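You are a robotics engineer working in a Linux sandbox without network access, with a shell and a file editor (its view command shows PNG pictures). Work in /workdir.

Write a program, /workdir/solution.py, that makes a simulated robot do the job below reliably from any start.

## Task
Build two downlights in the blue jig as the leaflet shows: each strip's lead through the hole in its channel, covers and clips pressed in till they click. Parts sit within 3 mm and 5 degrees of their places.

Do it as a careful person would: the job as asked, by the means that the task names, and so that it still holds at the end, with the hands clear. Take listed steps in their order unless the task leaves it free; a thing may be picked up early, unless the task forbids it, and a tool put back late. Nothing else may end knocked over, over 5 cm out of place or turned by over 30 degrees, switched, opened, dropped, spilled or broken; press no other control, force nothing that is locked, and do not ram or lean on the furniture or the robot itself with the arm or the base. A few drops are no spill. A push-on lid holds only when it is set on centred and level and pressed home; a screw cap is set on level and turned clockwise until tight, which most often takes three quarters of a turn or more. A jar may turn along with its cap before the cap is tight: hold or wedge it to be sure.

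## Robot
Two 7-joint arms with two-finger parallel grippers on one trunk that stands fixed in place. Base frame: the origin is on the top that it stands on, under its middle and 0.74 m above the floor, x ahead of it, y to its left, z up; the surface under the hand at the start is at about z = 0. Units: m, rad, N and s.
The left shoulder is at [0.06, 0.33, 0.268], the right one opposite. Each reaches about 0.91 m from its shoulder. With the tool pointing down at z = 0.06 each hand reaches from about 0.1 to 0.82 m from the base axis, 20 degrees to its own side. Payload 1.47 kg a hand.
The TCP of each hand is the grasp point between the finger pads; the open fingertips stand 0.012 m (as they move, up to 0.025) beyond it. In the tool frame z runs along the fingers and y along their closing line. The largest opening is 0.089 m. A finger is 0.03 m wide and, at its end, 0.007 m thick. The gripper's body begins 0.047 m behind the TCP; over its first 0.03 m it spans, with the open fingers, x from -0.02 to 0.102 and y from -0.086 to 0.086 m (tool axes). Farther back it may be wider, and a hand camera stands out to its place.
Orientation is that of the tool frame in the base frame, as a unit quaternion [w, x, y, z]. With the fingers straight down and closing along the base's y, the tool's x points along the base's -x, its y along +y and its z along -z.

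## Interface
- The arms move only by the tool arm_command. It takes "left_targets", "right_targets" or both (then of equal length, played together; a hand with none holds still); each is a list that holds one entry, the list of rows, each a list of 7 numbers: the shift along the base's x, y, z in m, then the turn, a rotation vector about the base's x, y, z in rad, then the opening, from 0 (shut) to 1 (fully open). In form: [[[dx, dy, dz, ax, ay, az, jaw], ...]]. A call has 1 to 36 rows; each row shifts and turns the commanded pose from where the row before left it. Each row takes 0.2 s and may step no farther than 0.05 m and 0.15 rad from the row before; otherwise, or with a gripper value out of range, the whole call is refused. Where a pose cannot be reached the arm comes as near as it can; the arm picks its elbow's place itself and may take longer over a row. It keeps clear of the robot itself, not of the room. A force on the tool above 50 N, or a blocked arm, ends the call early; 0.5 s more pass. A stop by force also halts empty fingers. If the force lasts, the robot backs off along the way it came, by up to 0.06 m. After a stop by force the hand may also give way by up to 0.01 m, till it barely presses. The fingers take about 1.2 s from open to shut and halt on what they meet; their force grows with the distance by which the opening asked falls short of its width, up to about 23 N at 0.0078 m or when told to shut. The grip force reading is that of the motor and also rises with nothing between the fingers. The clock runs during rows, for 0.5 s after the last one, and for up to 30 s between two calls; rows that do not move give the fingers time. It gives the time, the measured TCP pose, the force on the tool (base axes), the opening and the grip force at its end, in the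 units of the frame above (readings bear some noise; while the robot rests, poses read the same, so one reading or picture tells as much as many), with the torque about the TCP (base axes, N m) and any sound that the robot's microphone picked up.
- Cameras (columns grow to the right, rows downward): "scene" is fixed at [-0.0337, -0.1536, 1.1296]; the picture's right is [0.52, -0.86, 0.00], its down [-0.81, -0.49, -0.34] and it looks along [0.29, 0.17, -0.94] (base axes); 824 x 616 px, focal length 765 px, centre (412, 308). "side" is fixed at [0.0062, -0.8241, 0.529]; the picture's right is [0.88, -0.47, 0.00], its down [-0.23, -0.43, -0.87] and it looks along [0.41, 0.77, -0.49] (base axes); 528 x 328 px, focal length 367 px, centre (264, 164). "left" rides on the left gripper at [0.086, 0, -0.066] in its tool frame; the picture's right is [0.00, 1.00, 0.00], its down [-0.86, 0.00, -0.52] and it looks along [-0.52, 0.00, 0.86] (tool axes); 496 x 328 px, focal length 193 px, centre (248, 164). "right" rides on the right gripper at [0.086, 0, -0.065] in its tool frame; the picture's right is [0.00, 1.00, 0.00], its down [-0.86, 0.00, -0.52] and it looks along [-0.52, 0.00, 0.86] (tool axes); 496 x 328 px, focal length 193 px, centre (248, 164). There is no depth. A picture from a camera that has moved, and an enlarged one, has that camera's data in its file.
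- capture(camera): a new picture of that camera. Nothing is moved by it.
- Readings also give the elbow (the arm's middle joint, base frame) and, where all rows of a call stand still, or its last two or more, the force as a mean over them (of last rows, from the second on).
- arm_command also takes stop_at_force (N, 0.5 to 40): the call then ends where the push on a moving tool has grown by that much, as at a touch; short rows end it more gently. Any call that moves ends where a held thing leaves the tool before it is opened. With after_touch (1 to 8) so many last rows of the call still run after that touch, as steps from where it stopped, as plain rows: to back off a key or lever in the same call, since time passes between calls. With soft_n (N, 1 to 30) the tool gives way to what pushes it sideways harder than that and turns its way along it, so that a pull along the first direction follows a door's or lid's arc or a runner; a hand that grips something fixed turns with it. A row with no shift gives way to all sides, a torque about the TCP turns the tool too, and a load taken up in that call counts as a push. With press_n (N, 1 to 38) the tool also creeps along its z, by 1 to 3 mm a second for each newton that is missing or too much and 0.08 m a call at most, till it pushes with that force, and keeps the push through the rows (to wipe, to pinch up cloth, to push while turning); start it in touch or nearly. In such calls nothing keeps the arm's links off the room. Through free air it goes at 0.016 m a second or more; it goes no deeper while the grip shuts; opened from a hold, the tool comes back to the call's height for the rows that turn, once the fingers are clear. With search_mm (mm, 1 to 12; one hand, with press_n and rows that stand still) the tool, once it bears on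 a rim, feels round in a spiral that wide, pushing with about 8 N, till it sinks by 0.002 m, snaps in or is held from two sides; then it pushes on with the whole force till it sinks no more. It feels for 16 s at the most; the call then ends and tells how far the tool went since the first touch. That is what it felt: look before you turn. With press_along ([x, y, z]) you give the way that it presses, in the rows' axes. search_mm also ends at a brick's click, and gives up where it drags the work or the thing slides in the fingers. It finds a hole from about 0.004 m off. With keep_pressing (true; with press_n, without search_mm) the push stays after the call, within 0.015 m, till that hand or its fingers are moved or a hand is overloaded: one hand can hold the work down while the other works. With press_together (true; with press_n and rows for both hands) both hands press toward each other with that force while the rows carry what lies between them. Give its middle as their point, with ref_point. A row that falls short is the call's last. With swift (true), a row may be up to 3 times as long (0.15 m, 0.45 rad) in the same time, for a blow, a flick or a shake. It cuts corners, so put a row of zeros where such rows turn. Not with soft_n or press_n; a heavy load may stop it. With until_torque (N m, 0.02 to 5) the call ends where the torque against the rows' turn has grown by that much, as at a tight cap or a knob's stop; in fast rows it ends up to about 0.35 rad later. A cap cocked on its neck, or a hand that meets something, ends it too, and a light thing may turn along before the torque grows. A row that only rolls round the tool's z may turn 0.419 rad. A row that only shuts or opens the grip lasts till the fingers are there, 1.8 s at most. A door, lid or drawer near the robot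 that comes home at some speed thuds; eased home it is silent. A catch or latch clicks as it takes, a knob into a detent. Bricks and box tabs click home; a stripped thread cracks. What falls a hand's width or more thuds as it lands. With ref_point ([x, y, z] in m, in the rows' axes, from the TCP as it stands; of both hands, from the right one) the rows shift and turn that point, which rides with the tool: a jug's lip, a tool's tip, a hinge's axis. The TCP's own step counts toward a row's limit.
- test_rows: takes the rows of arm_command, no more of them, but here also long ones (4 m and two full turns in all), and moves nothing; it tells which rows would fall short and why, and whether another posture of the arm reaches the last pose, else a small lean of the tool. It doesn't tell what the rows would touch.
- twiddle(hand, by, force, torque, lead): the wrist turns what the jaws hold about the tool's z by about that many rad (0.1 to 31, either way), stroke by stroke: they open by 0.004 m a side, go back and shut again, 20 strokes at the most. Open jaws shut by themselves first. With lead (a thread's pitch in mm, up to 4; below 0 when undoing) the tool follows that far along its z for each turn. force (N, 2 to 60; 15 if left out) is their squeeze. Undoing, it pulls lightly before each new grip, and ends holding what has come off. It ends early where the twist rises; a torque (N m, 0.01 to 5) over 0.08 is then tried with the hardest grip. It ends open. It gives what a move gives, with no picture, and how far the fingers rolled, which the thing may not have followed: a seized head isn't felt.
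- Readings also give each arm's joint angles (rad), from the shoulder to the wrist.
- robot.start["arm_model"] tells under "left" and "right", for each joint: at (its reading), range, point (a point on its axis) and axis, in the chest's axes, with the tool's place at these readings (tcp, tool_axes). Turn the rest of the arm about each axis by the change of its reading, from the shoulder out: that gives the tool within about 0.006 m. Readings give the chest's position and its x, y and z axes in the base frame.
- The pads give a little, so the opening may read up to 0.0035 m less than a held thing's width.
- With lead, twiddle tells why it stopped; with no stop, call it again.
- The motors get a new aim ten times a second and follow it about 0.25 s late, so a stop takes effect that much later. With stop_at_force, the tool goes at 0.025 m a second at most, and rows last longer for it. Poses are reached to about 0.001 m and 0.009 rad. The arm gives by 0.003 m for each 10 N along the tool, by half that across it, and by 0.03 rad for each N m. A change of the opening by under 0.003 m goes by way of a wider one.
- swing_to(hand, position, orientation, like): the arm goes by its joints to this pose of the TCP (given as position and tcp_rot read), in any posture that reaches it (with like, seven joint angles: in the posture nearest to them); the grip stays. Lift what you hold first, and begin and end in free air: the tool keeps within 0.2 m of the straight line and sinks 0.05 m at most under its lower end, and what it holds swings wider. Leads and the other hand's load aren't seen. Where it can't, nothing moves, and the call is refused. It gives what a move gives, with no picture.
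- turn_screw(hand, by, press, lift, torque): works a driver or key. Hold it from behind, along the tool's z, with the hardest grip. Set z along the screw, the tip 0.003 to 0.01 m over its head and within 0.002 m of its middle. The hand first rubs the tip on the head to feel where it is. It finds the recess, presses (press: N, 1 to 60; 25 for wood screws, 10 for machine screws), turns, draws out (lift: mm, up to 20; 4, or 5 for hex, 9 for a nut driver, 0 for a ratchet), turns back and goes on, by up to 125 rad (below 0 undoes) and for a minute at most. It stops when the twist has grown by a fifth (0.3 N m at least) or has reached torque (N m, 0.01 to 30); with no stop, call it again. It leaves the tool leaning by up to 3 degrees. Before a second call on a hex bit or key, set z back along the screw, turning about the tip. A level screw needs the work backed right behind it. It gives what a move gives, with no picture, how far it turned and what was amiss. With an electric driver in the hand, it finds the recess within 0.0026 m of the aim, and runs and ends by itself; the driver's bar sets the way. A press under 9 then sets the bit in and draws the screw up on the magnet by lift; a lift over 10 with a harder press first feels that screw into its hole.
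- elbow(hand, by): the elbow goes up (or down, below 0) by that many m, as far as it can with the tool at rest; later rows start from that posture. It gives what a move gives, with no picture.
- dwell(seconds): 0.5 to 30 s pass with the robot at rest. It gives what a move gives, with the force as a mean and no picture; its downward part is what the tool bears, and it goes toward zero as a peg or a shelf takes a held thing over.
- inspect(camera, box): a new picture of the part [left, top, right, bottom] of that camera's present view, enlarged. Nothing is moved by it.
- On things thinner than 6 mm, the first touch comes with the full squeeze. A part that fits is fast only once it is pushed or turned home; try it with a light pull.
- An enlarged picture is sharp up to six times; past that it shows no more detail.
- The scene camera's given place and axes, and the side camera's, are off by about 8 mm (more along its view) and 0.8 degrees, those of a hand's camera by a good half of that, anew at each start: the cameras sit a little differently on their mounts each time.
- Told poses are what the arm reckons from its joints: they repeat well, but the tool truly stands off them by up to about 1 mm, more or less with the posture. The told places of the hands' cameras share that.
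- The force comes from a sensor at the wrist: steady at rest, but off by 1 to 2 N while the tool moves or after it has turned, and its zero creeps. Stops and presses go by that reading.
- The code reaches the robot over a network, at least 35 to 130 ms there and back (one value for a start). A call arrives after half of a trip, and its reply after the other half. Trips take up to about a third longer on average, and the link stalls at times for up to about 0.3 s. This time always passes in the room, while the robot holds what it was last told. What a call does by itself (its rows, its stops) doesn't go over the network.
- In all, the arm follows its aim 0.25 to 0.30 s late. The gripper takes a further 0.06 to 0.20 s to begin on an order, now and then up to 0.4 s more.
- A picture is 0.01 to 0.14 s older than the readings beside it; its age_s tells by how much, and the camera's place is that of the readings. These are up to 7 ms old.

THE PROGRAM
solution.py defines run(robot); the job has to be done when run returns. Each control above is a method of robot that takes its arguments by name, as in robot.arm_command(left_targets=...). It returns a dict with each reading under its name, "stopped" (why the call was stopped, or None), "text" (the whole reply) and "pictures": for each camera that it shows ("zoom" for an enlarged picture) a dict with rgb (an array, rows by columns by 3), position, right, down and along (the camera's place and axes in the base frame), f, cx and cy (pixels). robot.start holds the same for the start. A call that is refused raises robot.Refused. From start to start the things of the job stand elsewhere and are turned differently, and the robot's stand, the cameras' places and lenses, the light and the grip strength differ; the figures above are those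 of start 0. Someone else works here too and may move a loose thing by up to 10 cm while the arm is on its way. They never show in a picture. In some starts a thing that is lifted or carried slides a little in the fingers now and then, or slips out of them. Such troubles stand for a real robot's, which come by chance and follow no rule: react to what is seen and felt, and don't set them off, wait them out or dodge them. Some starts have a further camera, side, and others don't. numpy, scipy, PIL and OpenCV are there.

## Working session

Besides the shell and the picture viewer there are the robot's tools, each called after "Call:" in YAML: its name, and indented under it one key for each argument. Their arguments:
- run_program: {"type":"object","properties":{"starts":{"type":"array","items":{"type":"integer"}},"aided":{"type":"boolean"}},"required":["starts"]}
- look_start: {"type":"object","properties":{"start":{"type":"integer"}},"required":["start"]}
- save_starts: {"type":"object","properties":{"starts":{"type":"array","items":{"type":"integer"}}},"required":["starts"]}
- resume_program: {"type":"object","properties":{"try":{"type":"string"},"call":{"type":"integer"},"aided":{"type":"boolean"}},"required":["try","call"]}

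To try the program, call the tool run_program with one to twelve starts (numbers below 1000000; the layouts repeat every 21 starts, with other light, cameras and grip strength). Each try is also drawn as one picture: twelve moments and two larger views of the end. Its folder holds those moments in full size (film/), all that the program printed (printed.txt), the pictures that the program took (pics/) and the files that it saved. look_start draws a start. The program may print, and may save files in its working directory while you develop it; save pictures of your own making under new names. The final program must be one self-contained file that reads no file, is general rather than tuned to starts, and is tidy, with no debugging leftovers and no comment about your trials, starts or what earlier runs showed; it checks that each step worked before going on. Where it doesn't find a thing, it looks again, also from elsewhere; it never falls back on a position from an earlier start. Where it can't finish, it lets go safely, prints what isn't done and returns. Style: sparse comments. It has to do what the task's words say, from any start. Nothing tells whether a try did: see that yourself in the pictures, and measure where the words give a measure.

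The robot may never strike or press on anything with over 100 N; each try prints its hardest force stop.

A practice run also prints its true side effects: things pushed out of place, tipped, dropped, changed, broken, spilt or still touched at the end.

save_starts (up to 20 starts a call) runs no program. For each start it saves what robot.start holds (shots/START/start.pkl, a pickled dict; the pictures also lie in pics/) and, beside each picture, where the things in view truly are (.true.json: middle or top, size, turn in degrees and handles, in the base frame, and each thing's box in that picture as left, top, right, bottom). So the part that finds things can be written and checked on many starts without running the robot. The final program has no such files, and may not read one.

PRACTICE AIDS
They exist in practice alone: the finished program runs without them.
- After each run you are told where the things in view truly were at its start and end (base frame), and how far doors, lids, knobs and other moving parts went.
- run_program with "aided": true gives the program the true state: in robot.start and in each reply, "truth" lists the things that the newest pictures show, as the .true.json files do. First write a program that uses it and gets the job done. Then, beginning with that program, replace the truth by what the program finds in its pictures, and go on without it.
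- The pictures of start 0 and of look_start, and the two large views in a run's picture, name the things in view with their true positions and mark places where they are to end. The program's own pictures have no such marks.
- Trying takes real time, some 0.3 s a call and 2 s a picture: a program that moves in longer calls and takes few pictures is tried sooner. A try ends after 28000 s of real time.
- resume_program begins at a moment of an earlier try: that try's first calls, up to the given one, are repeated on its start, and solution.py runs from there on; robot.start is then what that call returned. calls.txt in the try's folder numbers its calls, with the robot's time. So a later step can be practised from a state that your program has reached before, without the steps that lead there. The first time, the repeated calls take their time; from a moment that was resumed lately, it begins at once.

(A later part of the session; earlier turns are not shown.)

View /workdir/v/s.png

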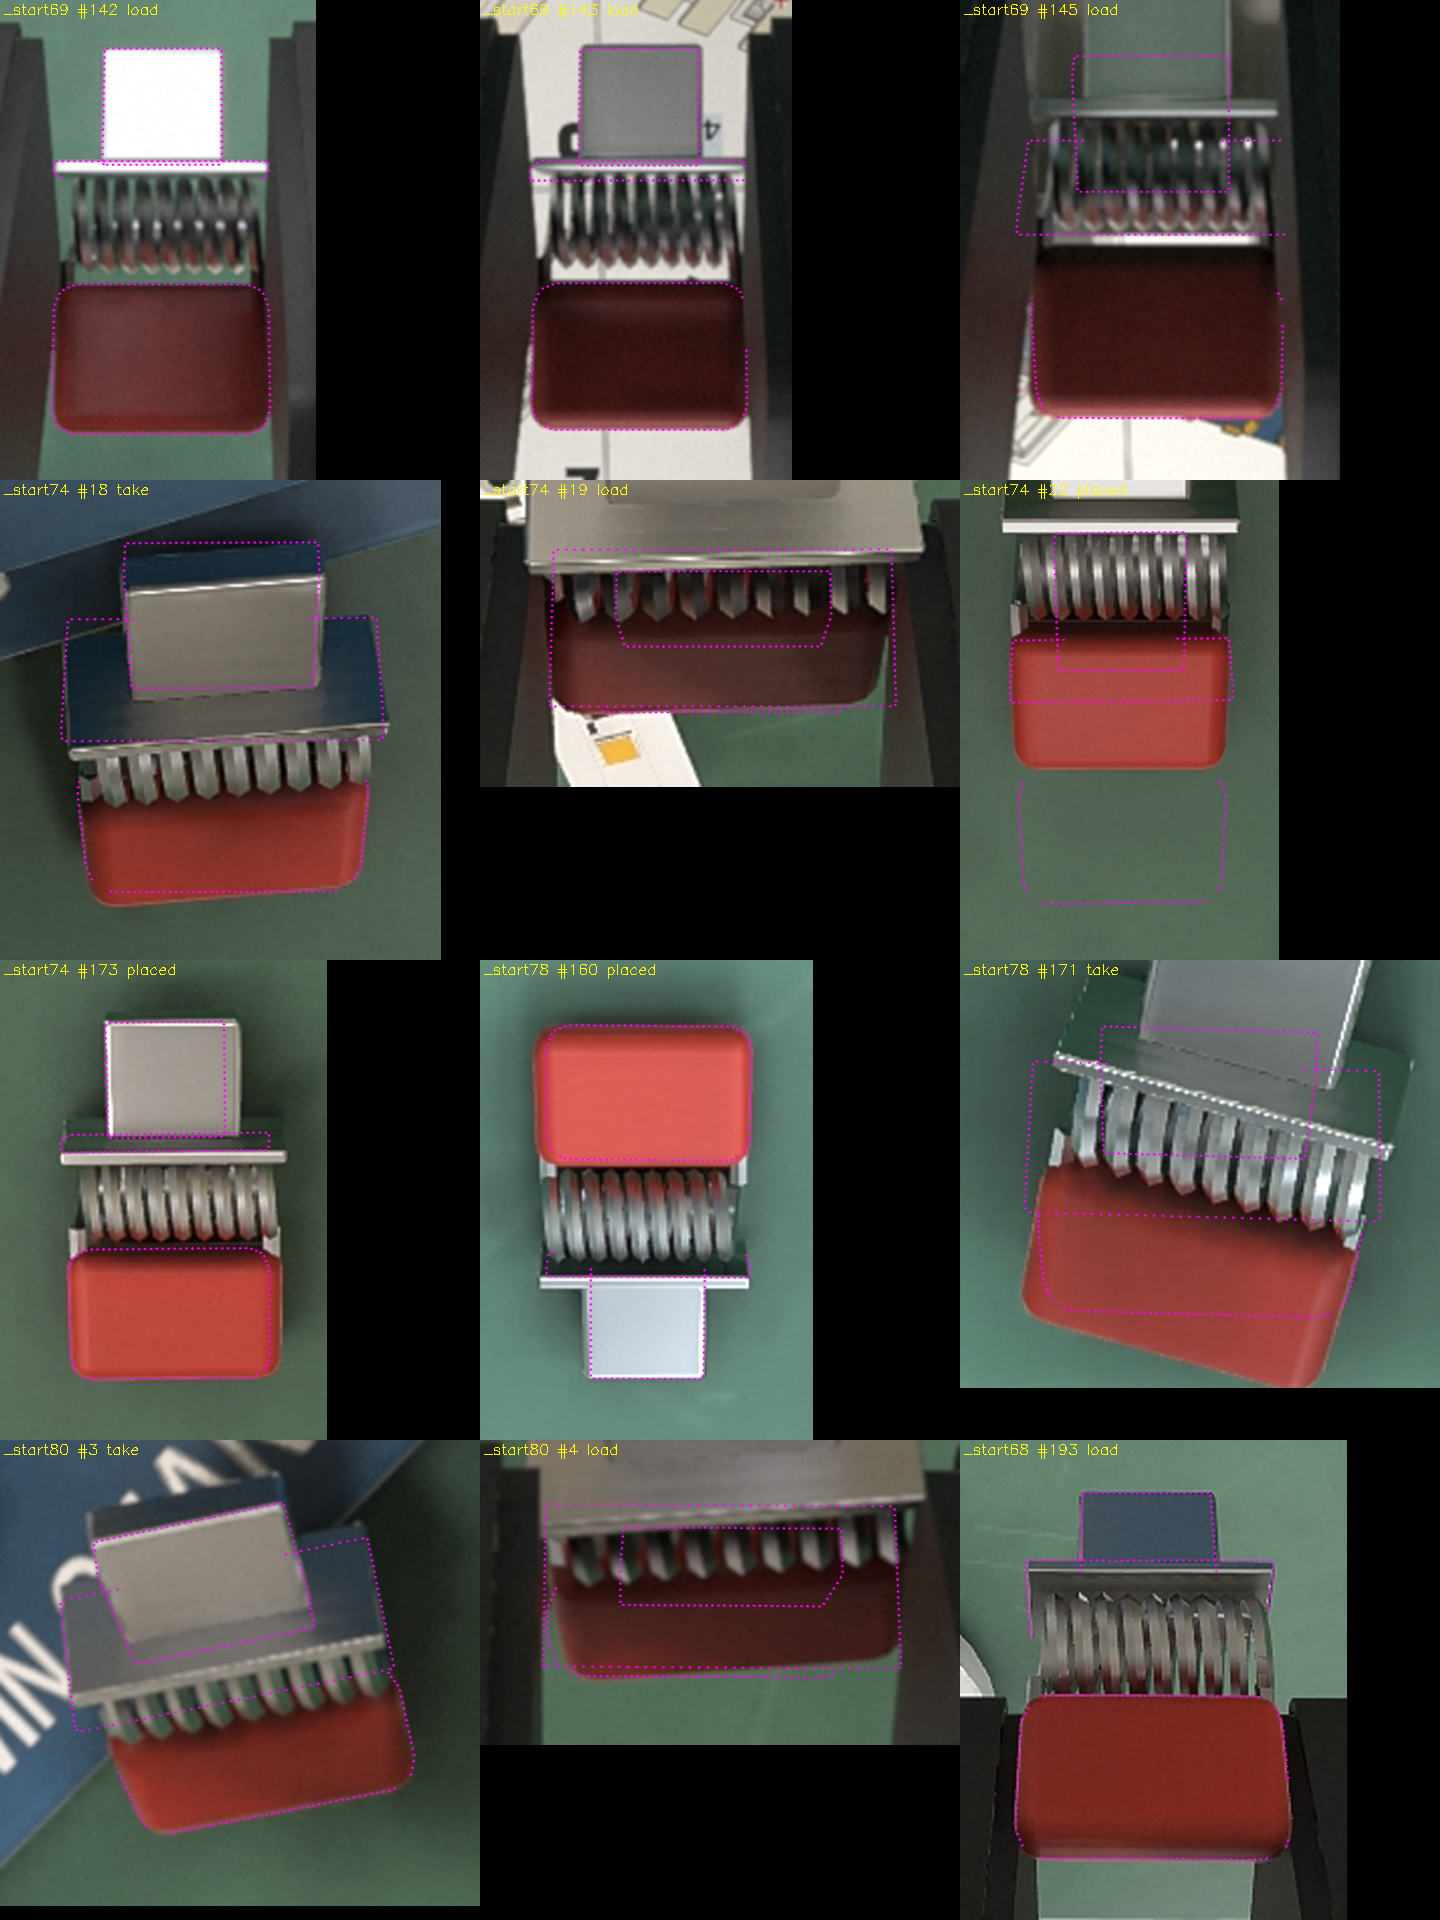

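```bash
cd /workdir && sed -n '/^class Boxes/,/^def ring/p' src/b_shapes.py | grep -n "def \|\"\"\"" | head -40; sed -n '/^RACK/,/^STRIP/p' src/b_shapes.py; sed -n '/^def palm_boxes/,/^class Chain/p' src/b_shapes.py; cat dev/t_plan.py
```

```text
2:    """A set of oriented boxes."""
4:    def __init__(self, centre, axes, half):
8:    def of(*spans):
9:        """Each span is (x0, x1, y0, y1, z0, z1) in millimetres."""
14:    def join(sets):
18:    def at(self, T):
21:    def grown(self, by):
24:    def swept(self, way):
29:    def only(self, keep):
32:    def near(self, point, radius):
35:    def before(self, eye, point, radius):
36:        """Those that may hide a part of a ball from the eye."""
40:    def corners(self):
44:    def reach(self):
47:    def lowest(self):
50:    def distances(self, points):
54:    def gap(self, other, enough=0.02):
55:        """A lower bound of the distance between two sets; negative where they overlap."""
67:    def hide(self, eye, points):
68:        """Which of the points are hidden from the eye."""
78:def ring(x0, x1, y0, y1, z):
RACK = Shape(
    "rack",
    Boxes.of((-62, 62, -99, 99, 0, 8), *[(s * 44, s * 61.4, -94, 94, 8, 56) for s in SIDES]),
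    [(block(-62, 62, -99, 99, 0, 8), -GREEN)] + [(block(s * 58.4, s * 61.4, -94, 94, 8, 55.8), -GREEN) for s in SIDES])
HOUSING = Shape(
    "housing",
    Boxes.of((-62, 62, -18, 18, 0, 24), (-61, 61, -10, 10, 24, 48),
             *[span for s in SIDES for span in (
                 (s * 6, s * 62, -41, 41, 0, 24), (-62, 62, s * 34, s * 41, 0, 24),
                 (-70.5, 70.5, s * 42, s * 52, 44, 48), (s * 61, s * 70.5, -52, 52, 44, 48),
                 (-65, 65, s * 42, s * 45, 20, 44), (s * 61, s * 65, -45, 45, 20, 44),
                 (s * 76.5, s * 87.5, -10.5, 10.5, 8, 20), (s * 60, s * 77, -8, 8, 8, 12))]),
    [(ring(-70.5, 70.5, -52, 52, 48), BRIGHT, EZ)] + [(ring(-61, 61, s * 10, s * 42, 48), -BRIGHT, EZ) for s in SIDES])
LEAD_AND_LEDS = [
    (block(-3.5, 3.5, -2.5, 2.5, -39.4, -28), -BRIGHT),
    (np.vstack([disc(0, 0, -26, 1.6)[::2], disc(0, 0, -3, 1.6)[::2]]), -BRIGHT),
    *[(ring(x - 2, x + 2, -2, 2, 0.6), YELLOW, EZ + EY / 4, EZ - EY / 4) for x in 18.7 * (np.arange(6) - 2.5)]]
STRIP = Shape(
def palm_boxes(opening):
    y, tip = opening / 2 / MM, fingertip(opening) / MM
    return Boxes.of(
        (-20, 20, -48, 48, -77, -47), (-38, 38, -52, 52, -150, -77),
        (72, 122, -19, 19, -112, -57), (30, 108, -10, 10, -175, -95),
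        *[span for s in SIDES for span in (
            (-15, 15, s * (y + 1), s * (y + 22), tip - 54, tip - 40),
            (-15, 15, s * 10, s * (y + 37), tip - 62, tip - 52),
            (-15, 15, s * 10, s * min(51 + 0.87 * y, 86), tip - 105, tip - 60))])


def hand_boxes(opening, inner=None):
    return Boxes.join([finger_boxes(opening, inner), palm_boxes(opening)])


STAND = Boxes.join([
    Boxes.of((-48, 48, -48, 48, 0, 100), (-110, 85, -30, 30, 95, 135)),
    Boxes.of((-22, 22, -22, 22, 0, 900)).at(pose((0.005, 0, 0.13), rot(EY * -17 * DEG)))])
ARM_FOOT = Boxes.join(
    Boxes.of((-63, 63, -26, 26, 0, 12), (-46, 46, -19, 19, 12, 150), (-58, 58, -24, 24, 150, 220)).at(turn(EZ, a * DEG))
    for a in (0, 45, 90, 135))


class Chain:
"""planner on found strays: t_plan.py half | names"""
_src=open('/workdir/dev/fake.py').read(); exec(_src[:_src.index("if __name__")])
import os
files=sorted(os.listdir('/workdir/dev/strays'))
if sys.argv[1] in '01': files=[f for f in files if hash(int(f[:2])//2+int(f[:2]))%2==int(sys.argv[1])]
else: files=[a+'.pkl' for a in sys.argv[1:]]
done=[]
_adv=Fitter.advance
def advance(self,shape):
    if not self.cell.loose(shape): OUT.append('OK'); raise KeyboardInterrupt
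    if len(OUT)>12: OUT.append('LOOP'); raise KeyboardInterrupt
    _adv(self,shape)
Fitter.advance=advance
for f in files:
    n=len(_load('/workdir/dev/strays/'+f)['strays'])
    for i in range(n):
        d=_load('/workdir/dev/strays/'+f); x=d['strays'][i]; s=int(f[:2])
        if any(k==s and y.shape is x.shape and y.matches(x.T) for k,y in done): continue
        if tilt_of(x.T)<3*DEG and abs(x.boxes.lowest())<.002: continue
        done.append((s,Thing(x.shape,x.T)))
        r=Fake(s%21); r.w={}; c=Cell(r); c.low,c.high=d['low'],d['high']; c.things=list(d['things']); c.jig=next(t for t in c.things if t.shape is JIG)
        c.fitted=[t for t in c.things if t.shape is HOUSING and abs(t.position[2]-.03)<.004 and tilt_of(t.T)<3*DEG and t is not x]
        order=list(PARTS)
        if x.shape is not HOUSING and len(c.fitted)<2: continue
        c.things=[t for t in c.things if t is x or t in c.fitted or t.shape not in order[:order.index(x.shape)+1] or t.boxes.gap(x.boxes)<.003 and t.shape is not x.shape]
        c.choose_rests(); OUT=[]; t0=time.time(); J=inv(c.jig.T)@x.T
        head=f"{f[:-4]} {x.shape.name} t{tilt_of(x.T)/DEG:.0f} p{math.asin(abs(x.T[2,0]))/DEG:.0f} {(J[:3,3]*1000).round()} y{yaw_of(J)/DEG%180:.0f}"
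        Cell.missing=Cell.unsure=lambda c:[]
        try: Fitter(c).fit_all(x.shape)
        except KeyboardInterrupt: pass
        print(head,f'{time.time()-t0:.0f}s',' '.join(OUT),flush=True)
```

```bash
cd /workdir && ls && wc -l src/*
```

```text
build.py
dev
fk.sh
lg.sh
mont.py
ortho.py
pics
runs
shots
show.py
solution.py
src
src_bak13
start0
truth.py
ts.sh
v
   108 src/a_math.py
   362 src/b_shapes.py
   263 src/c_vision.py
   418 src/d_find.py
   220 src/e_arm.py
   188 src/f_cell.py
   309 src/g_plan.py
   246 src/h_hands.py
   173 src/i_job.py
  2287 total
```

```bash
cd /workdir && cat src/g_plan.py
```

```text
# ---------------------------------------------------------------- choosing grasps

class Grasp:
    """The tool's pose in a part's frame. Only a firm grasp is used to fit the part."""

    def __init__(self, tool, width, cost, firm):
        self.tool, self.width, self.cost, self.firm = tool, width, cost, firm


def grasp_family(shape, closing, approach, width, tips, tilts, cost=0.0, firm_below=0.0, per_degree=0.06):
    """Grasps across width mm. Each tip is (x, y, z, cost): where the fingers' end, or its leading corner, comes."""
    family, width = {}, width * MM
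    for (*tip, dear), tilt, twin, flip in itertools.product(tips, tilts, TWINS, TWINS):
        frame = pose(np.array(tip) * MM, np.column_stack([cross(closing, approach), closing, approach]))
        tool = twin @ frame @ turn(EY, tilt * DEG) @ pose((np.sign(tilt) * 0.016, 0, -fingertip(width))) @ flip
        total = cost + dear + per_degree * abs(tilt)
        if hand_boxes(width + MM).at(tool).gap(shape.boxes) > 0:
            family[tuple(np.round(tool, 5).flat)] = Grasp(tool, width, total, total < firm_below)
    return list(family.values())


@functools.lru_cache
def grasps(shape):
    def along(y, z, places=(0, 15, 30, 45)):
        return [(x, y, z, 0.05 * x) for x in places] + [(-x, y, z, 0.05 * x) for x in places]

    tilts, few = (0, 12, -12, 25, -25, 40, -40, 55, -55), (0, 25, -25)
    taper = unit((0, 9.5, -7.5))
    families = {
        HOUSING: [(EY, -EZ, 20, along(0, 37, (0, 15, 25)), tilts, 0, 2),
                  (EY, EZ, 82, along(0, 16, (0, 30)), few, 2),
                  (EZ, -EY, 48, along(20, 24, (0, 45)), few, 2)],
        STRIP: [(EY, -EZ, 15, along(0, -6), (0,), 0, 2),
                (EY, -EZ, 15, along(0, -9), tilts[1:], 0, 2),
                (EZ, -EY, 1.6, along(-3, -0.8, (24, 36, 50)), tilts[:7], 1),
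                (EX, -EY, 7, [(0, -1, z, 0) for z in (-21, -27, -34, -42)], (0,), 4),
                (EX, -EY, 7, [(0, -1.5, -34, 0)], (-45, -25, 25, 45), 4),
                (EY, EZ, 5, [(x, 0, -27, 0.05 * x) for x in (0, 10)], tilts, 2.5, 0, 0.02),
                (EX, EZ, 7, [(0, y, -27, 0.05 * y) for y in (0, 10)], tilts, 2.5, 0, 0.02),
                (EY, EZ, 15, along(0, 4, (24, 36, 50)), tilts[:7], 2),
                (EZ, -EX, 1.6, [(44, y, -0.8, 0.05 * abs(y)) for y in (-9, 0, 9)], few, 4.5)],
        REFLECTOR: [(EY, -EZ, 31, along(0, -6), (0,), 0, 2),
                    (EY, -EZ, 31, along(0, -10), tilts[1:], 0.3, 2),
                    (EY, EZ, 31, along(0, -2), few, 2),
                    (EZ, -EY, 21.5, along(-14, -10.75), few, 2),
                    (taper, cross(taper, EX), 32, along(-5.5, -13), few, 2.5),
                    (EY, -EZ, 2, along(14.5, -8, (0, 15, 30, 40)), few, 3.5)],
        COVER: [(EY, -EZ, 37, along(0, -6.5), tilts[:3], 0, 2),
                (EY, -EZ, 37, along(0, -12), tilts[3:], 1),
                (EY, EZ, 37, along(0, -1.5), few, 2),
                (EZ, -EY, 14, along(-5, -7), few, 2)],
        CLIP: [(EY, -EX, 20, [(-3.2, 0, z, 0.1 * abs(z - 4)) for z in (4, 8, 12)], (-55, -62, -48, -69), 0, 9, 0),
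               (EY, -EZ, 20, [(x, 0, z, 0.1 * z) for x in (0, 10) for z in (0, 7)], (0,), 0, 9),
               (EY, -EZ, 20, [(x, 0, 0, 0) for x in (-4, 0, 4)], (15, 30), 0, 9, 0.01),
               (EY, -EX, 20, [(x, 0, z, 0.05 * abs(z - 3) + 0.3 * (x + 3)) for x in (-3, -1) for z in range(-15, 25, 3)],
                (0,), 1),
               (EY, -EX, 20, [(-3.2, 0, z, 0) for z in (-6, -1, 5, 11)], (-35, -22, -10, 10, 22, 35, 50), 1.5, 0, 0.02),
               (EY, EZ, 20, [(0, 0, 10, 0)], (0, 25), 2),
               (EX, -EY, 9, [(0, y, z, 0.1 * y) for y in (-3, 3) for z in (-13, -1, 10)], few, 2.5),
               (EX, -EY, 5, [(0, y, 21, 0.1 * y) for y in (-3, 3)], (0,), 3),
               (EZ, -EX, 35, [(-3, y, 0, 0.05 * abs(y)) for y in range(-12, 13, 3)], (0,), 3),
               (EZ, -EX, 35, [(-3.2, y, 0, 0) for y in (-4, 0, 4)], tilts[1:7], 3.5, 0, 0.03),
               (EZ, -EY, 35, [(x, -2, 0, 0.05 * abs(x)) for x in (-10, 0, 10)], (0, 25, -25, 45, -45), 4)]}
    return [grasp for family in families[shape] for grasp in grasp_family(shape, *family)]


class Visit:
    """A straight way of an arm from a hover to a goal, where it grips or lets go, and back."""

    def __init__(self, goal, back, opening, cost):
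        self.goal, self.back, self.opening, self.cost = goal, back, opening, cost
        self.arm = self.grasp = self.held = self.hover = self.q = self.target = None

    def before(self, distance):
        return pose(self.back * distance) @ self.goal


def access(goal, width, solid, backs):
    """How the gripper alone can come to a goal and open there, or None."""
    solid = solid.near(goal[:3, 3], 0.26)
    if hand_boxes(width).at(goal).gap(solid, 0.002) < 0.6 * MM:
        return None
    for (spare, outside, cost), back in itertools.product(((7, 3, 0), (4.5, 2, 0.3), (3, 1, 1), (1.8, 0, 3)), backs):
        widest = width + 2 * (spare + outside) * MM
        hand = Boxes.join([finger_boxes(widest, width), palm_boxes(widest).grown(3 * MM)]).at(goal)
        if hand.swept(back * 0.06).gap(solid, 0.002) > 0.6 * MM:
            tight = finger_boxes(width).at(raised(goal, 0.003)).gap(solid, 0.003)
            return Visit(goal, back, width + 2 * spare * MM, cost + 0.5 * (3 - tight / MM))
    return None


def reached(visit, arm, load, solid, other_q=None):
    """A copy of a visit with a hover and a posture for that arm, or None; load is in the tool's frame."""
    hand = Boxes.join([hand_boxes(visit.opening), load])
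    space = arm.space(hand, other_q, solid)
    high = max(0.06, 0.115 - hand.at(visit.goal).lowest())
    clear = (visit.before(d) for d in (high, 0.05, high + 0.03) if hand.at(visit.before(d)).gap(space.solid) > 0.012
             and hand.at(visit.before(0.05)).swept(visit.back * (d - 0.05)).gap(space.solid, 0.002) > MM)
    for hover in itertools.islice(clear, 2):
        q = space.posture(hover, visit.goal)
        if q is not None:
            visit = copy.copy(visit)
            visit.arm, visit.hover, visit.q = arm, hover, q
            visit.cost += 0.1 * abs(q[6]) + 0.4 * abs(q[2]) + 0.3 * q[4] ** 2 + 2 * max(1.1 - q[3], q[3] - 2.8, 0)
            visit.cost += np.interp(space.slack(q), (-0.05, -0.005, 0, 0.015), (4, 2, 0.3, 0)).sum()
            return visit
    return None


def cheapest(options, work_out, limit=math.inf):
    """The cheapest visit that work_out makes of (least cost, *arguments) options, or None."""
    best = None
    for least, *arguments in sorted(options, key=lambda option: option[0]):
        if least > limit - 0.05:
            break
        visit = work_out(*arguments)
        if visit and visit.cost + least < limit:
            best, limit = visit, visit.cost + least
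            best.cost = limit
    return best


class Target:
    """Where a part is to go: a pose in the frame of the thing that takes it, or on the bench."""

    def __init__(self, base, seat, cost=0.0):
        self.base, self.seat, self.cost = base, seat, cost

    @property
    def T(self):
        return self.base.T @ self.seat if self.base else self.seat

    def release(self, load, width):
        """The tool's pose for letting go; the fingers stay above a housing's channel and above the bench."""
        goal = self.T @ inv(load.T)
        if self.base and self.base.shape is HOUSING and load.shape is not CLIP:
            short = 0.049 - finger_boxes(width).at(inv(self.base.T) @ goal).lowest()
            return raised(goal, np.clip(short, 0, {STRIP: 0.033, REFLECTOR: 0.013}.get(load.shape, 0.003)))
        return raised(goal, np.clip(1.2 * MM - finger_boxes(width).at(goal).lowest(), 0, 0.003))


class Planner:
    """Plans for one thing among the others as they now stand."""

    def __init__(self, cell, thing, extra=Boxes.of()):
        self.cell, self.thing, self.shape = cell, thing, thing.shape
        self.solid = Boxes.join([cell.solid(thing), extra])
        self.suits = functools.lru_cache(None)(
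            lambda arm, grasp, *targets: self.put(arm, inv(grasp.tool), grasp.width, targets))

    def put(self, arm, held, width, targets):
        """The visit that sets the part, held at that pose in the tool's frame, on one of the targets."""
        load = Thing(self.shape, held)

        def work_out(target, goal):
            visit = access(goal, width, self.solid, [EZ])
            if visit:
                visit.target = target
                return reached(visit, arm, load.boxes, self.solid)
            return None

        options = []
        for target, twin in itertools.product(targets, TWINS):
            shunned = self.cell.shunned(None, target.T) + self.cell.shunned(None, target.T @ HALF_TURN)
            target = Target(target.base, target.seat @ twin, target.cost + shunned)
            if (target.T @ inv(held))[2, 2] < -0.25:
                options.append((target.cost, target, target.release(load, width)))
        options = sorted(options, key=lambda option: option[0])[:48]
        return next(filter(None, (cheapest(options[i:i + 4], work_out) for i in range(0, len(options), 4))), None)

    def pick(self, usable=lambda arm, grasp: True, firm=False, limit=math.inf):
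        """The cheapest visit that takes the part up with a usable grasp. Where room is short, the fingers come
        leaning or twisted, and set the part straight as they shut."""
        usable = functools.lru_cache(None)(usable)
        body, beside = self.thing.boxes, self.solid.near(self.thing.position, self.shape.radius + 0.05)
        corners = body.corners()

        def snags(back):
            return body.swept(back * 0.05).gap(beside, 0) < body.gap(beside, 0) - 0.002

        @functools.lru_cache(None)
        def way_in(grasp, lean, twist):
            deeper = 0 if self.shape is CLIP else 0.45 * grasp.width * math.sin(abs(lean) * DEG)
            tool, tip = grasp.tool @ pose(EZ * deeper), pose(EZ * (fingertip(grasp.width) - 0.004))
            goal = self.thing.T @ tool @ tip @ turn(EX, lean * DEG) @ inv(tip)
            width = grasp.width + abs(lean) * 0.15 * MM
            if twist:
                goal = pose(self.thing.position) @ turn(EZ, twist * DEG) @ pose(-self.thing.position) @ goal
                across = (corners - goal[:3, 3]) @ goal[:3, 1]
                goal, width = goal @ pose(EY * (across.min() + across.max()) / 2), round(np.ptp(across), 3)
            if goal[2, 2] > -0.3 or abs(goal[2, 1]) > 0.65 or finger_boxes(width).at(goal).gap(beside, MM) < 0.6 * MM:
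                return None
            upward = unit(EZ - goal[2, 1] * goal[:3, 1])
            visit = access(goal, width, self.solid, sorted([upward, -goal[:3, 2]], key=snags))
            if visit:
                visit.grasp, visit.held, visit.cost = grasp, inv(tool), visit.cost + 4 * snags(visit.back)
            return visit

        def work_out(arm, grasp, skew):
            visit = way_in(grasp, *skew)
            visit = visit and reached(visit, arm, self.shape.boxes.at(visit.held), self.solid)
            return visit if visit and usable(arm, grasp) else None

        twists = (0, 8, -8, 16, -16, 24, -24, 32, -32) if self.shape is CLIP and not firm else (0,)
        leans = (0, 8, -8, 16, -16) + (() if firm or self.shape in (HOUSING, CLIP) else (26, -26, 36, -36))
        options = []
        for grasp, arm in itertools.product(grasps(self.shape), self.cell.arms):
            goal = self.thing.T @ grasp.tool
            if (grasp.firm or not firm) and goal[2, 2] < -0.1:
                cost = grasp.cost + self.cell.shunned(arm, goal)
                options += [(cost + 0.15 * abs(lean) + 3 * grasp.width * abs(twist), arm, grasp, (lean, twist))
                            for lean in leans for twist in twists]
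        return cheapest(options, work_out, limit)

    def move(self, targets, firm=False, limit=math.inf):
        """A pick after which the same hand can set the part on one of the targets."""
        return self.pick(lambda arm, grasp: self.suits(arm, grasp, *targets), firm, limit)

    def meeting(self, giver, held, width, targets, spacing=0.0045):
        """The visits of giver and taker for passing the part to a grasp that suits one of the targets."""
        taker, first = giver.other, inv(held)
        leaving = hand_boxes(width + 0.012, width).at(first).swept(first[:3, 2] * -0.06)
        fitting = (grasp for grasp in sorted(grasps(self.shape), key=lambda grasp: grasp.cost)
                   if grasp.firm and hand_boxes(grasp.width + 0.014, grasp.width).at(grasp.tool)
                   .swept(grasp.tool[:3, 2] * -0.06).gap(leaving) > spacing
                   and self.suits(taker, grasp, *targets))
        for grasp in itertools.islice(fitting, 4):
            facing = pose(rotation=aligning(unit(first[:3, 2] - grasp.tool[:3, 2]), EY * -giver.side))
            turns = [turn(EZ, yaw * DEG) @ turn(EX, dip * DEG) @ turn(EY, roll * DEG) @ facing
                     for yaw in (0, 30, -30) for dip in (0, 20, -20) for roll in range(0, 360, 30)]
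            turns.sort(key=lambda R: sum((R @ tool)[2, 2] - 0.3 * (R @ tool)[2, 0] for tool in (first, grasp.tool)))
            for height, R in itertools.product((0.17, 0.24), turns[:10]):
                T = pose((0.3, 0, height)) @ R
                give = reached(Visit(T @ first, -(T @ first)[:3, 2], width + 0.012, 0),
                               giver, self.shape.boxes.at(held), self.solid)
                if not give or hand_boxes(width).at(give.goal).gap(self.solid) < 0.015:
                    continue
                goal = T @ grasp.tool
                take = access(goal, grasp.width, self.solid, [-goal[:3, 2]])
                take = take and reached(take, taker, Boxes.of(), self.solid, giver.chain.solve(give.goal, give.q))
                if take:
                    take.grasp, take.held = grasp, inv(grasp.tool)
                    return give, take
        return None

    def press(self):
        """A visit of shut fingertips to the top of the part."""
        def work_out(arm, goal):
            visit = access(goal, 0.0, self.solid, [EZ])
            return visit and reached(visit, arm, Boxes.of(), self.solid)

        top = apply(self.thing.T, EZ * self.shape.corners[:, 2].max()) + EZ * fingertip(0)
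        return cheapest([(100 * abs(shift), arm, flat(*top, yaw_of(self.thing.T) + yaw * DEG) @ pose(EX * shift)
                          @ FINGERS_DOWN) for arm in self.cell.arms for yaw in (0, 180, 90, 270)
                         for shift in (0, 0.008, -0.008)], work_out)

    def free_spots(self):
        """Clear places on the bench that the arms reach easily, with their costs."""
        cell = self.cell
        spots = np.array(list(itertools.product(np.arange(0.12, cell.high[0] - 0.12, 0.02),
                                                np.arange(cell.low[1] + 0.12, cell.high[1] - 0.16, 0.02), [0.01])))
        room = self.solid.only(self.solid.centre[:, 2] > 0).distances(spots).min(0)
        stretch = np.min([np.linalg.norm((spots - arm.chain.shoulder)[:, :2], axis=1) for arm in cell.arms], 0)
        costs = (60 * np.maximum(self.shape.radius + 0.06 - room, 0) + 60 * np.maximum(np.abs(stretch - 0.39) - 0.1, 0)
                 + 2 * np.linalg.norm(spots - self.thing.position, axis=1))
        costs[room < 0.04] = math.inf
        for _ in range(6):
            best = costs.argmin()
            if costs[best] < math.inf:
                yield spots[best], costs[best]
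            costs[np.linalg.norm(spots - spots[best], axis=1) < 0.1] = math.inf

    def on_bench(self, T, cost, body=None):
        """In a list, a target where the part, turned as in T, just touches the bench, if there is room."""
        body = body or self.shape.boxes
        T = raised(T, -body.at(T).lowest())
        return [Target(None, T, cost)] if body.at(raised(T, 0.016)).gap(self.solid) > 0.015 else []

    def parking(self, seats=None, rack=True):
        """Targets where the part rests, or falls from its edge to rest, so that it can be taken up firmly again."""
        def ready(T):
            later = copy.copy(self)
            later.thing = Thing(self.shape, T)
            return later.move(seats, True, 1.5) if seats else later.pick(firm=True, limit=1.5)

        slots = [Target(base, pose((0, y * MM, 0.0536))) for base in self.cell.things for y in (-72, 72, -24, 24)
                 if rack and base.shape is RACK and base.belief > 0.45 and self.shape is STRIP]
        targets = [slot for slot in slots
                   if STRIP.boxes.at(slot.T).gap(self.cell.others(self.thing, slot.base)) > 0.008]
        rest = turn(EY, 90 * DEG) if self.shape is CLIP else pose()
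        rolls = {HOUSING: (0,), STRIP: (0,), REFLECTOR: (0, 20, -20)}.get(self.shape, (0, 30, -30, 55, -55))
        for spot, cost in self.free_spots():
            for yaw in range(0, 360 if self.shape is CLIP else 180, 45):
                frame = flat(*spot, yaw * DEG)
                for later in filter(None, (ready(target.T) for target in self.on_bench(frame @ rest, 0))):
                    for roll in rolls:
                        targets += self.on_bench(frame @ turn(EX, roll * DEG) @ rest,
                                                 5 + cost + later.cost + 0.03 * abs(roll))
            if len(targets) >= 8 * len(rolls):
                break
        return targets

    def anywhere(self, held, width):
        """Targets for laying the part on the bench however it is held."""
        body = Boxes.join([self.shape.boxes, finger_boxes(width).grown(2 * MM).at(inv(held))])
        return [target for spot, cost in self.free_spots() for yaw in (0, 60, -60, 120, -120)
                for target in self.on_bench(flat(*spot, yaw * DEG) @ FINGERS_DOWN @ held, cost, body)]
```

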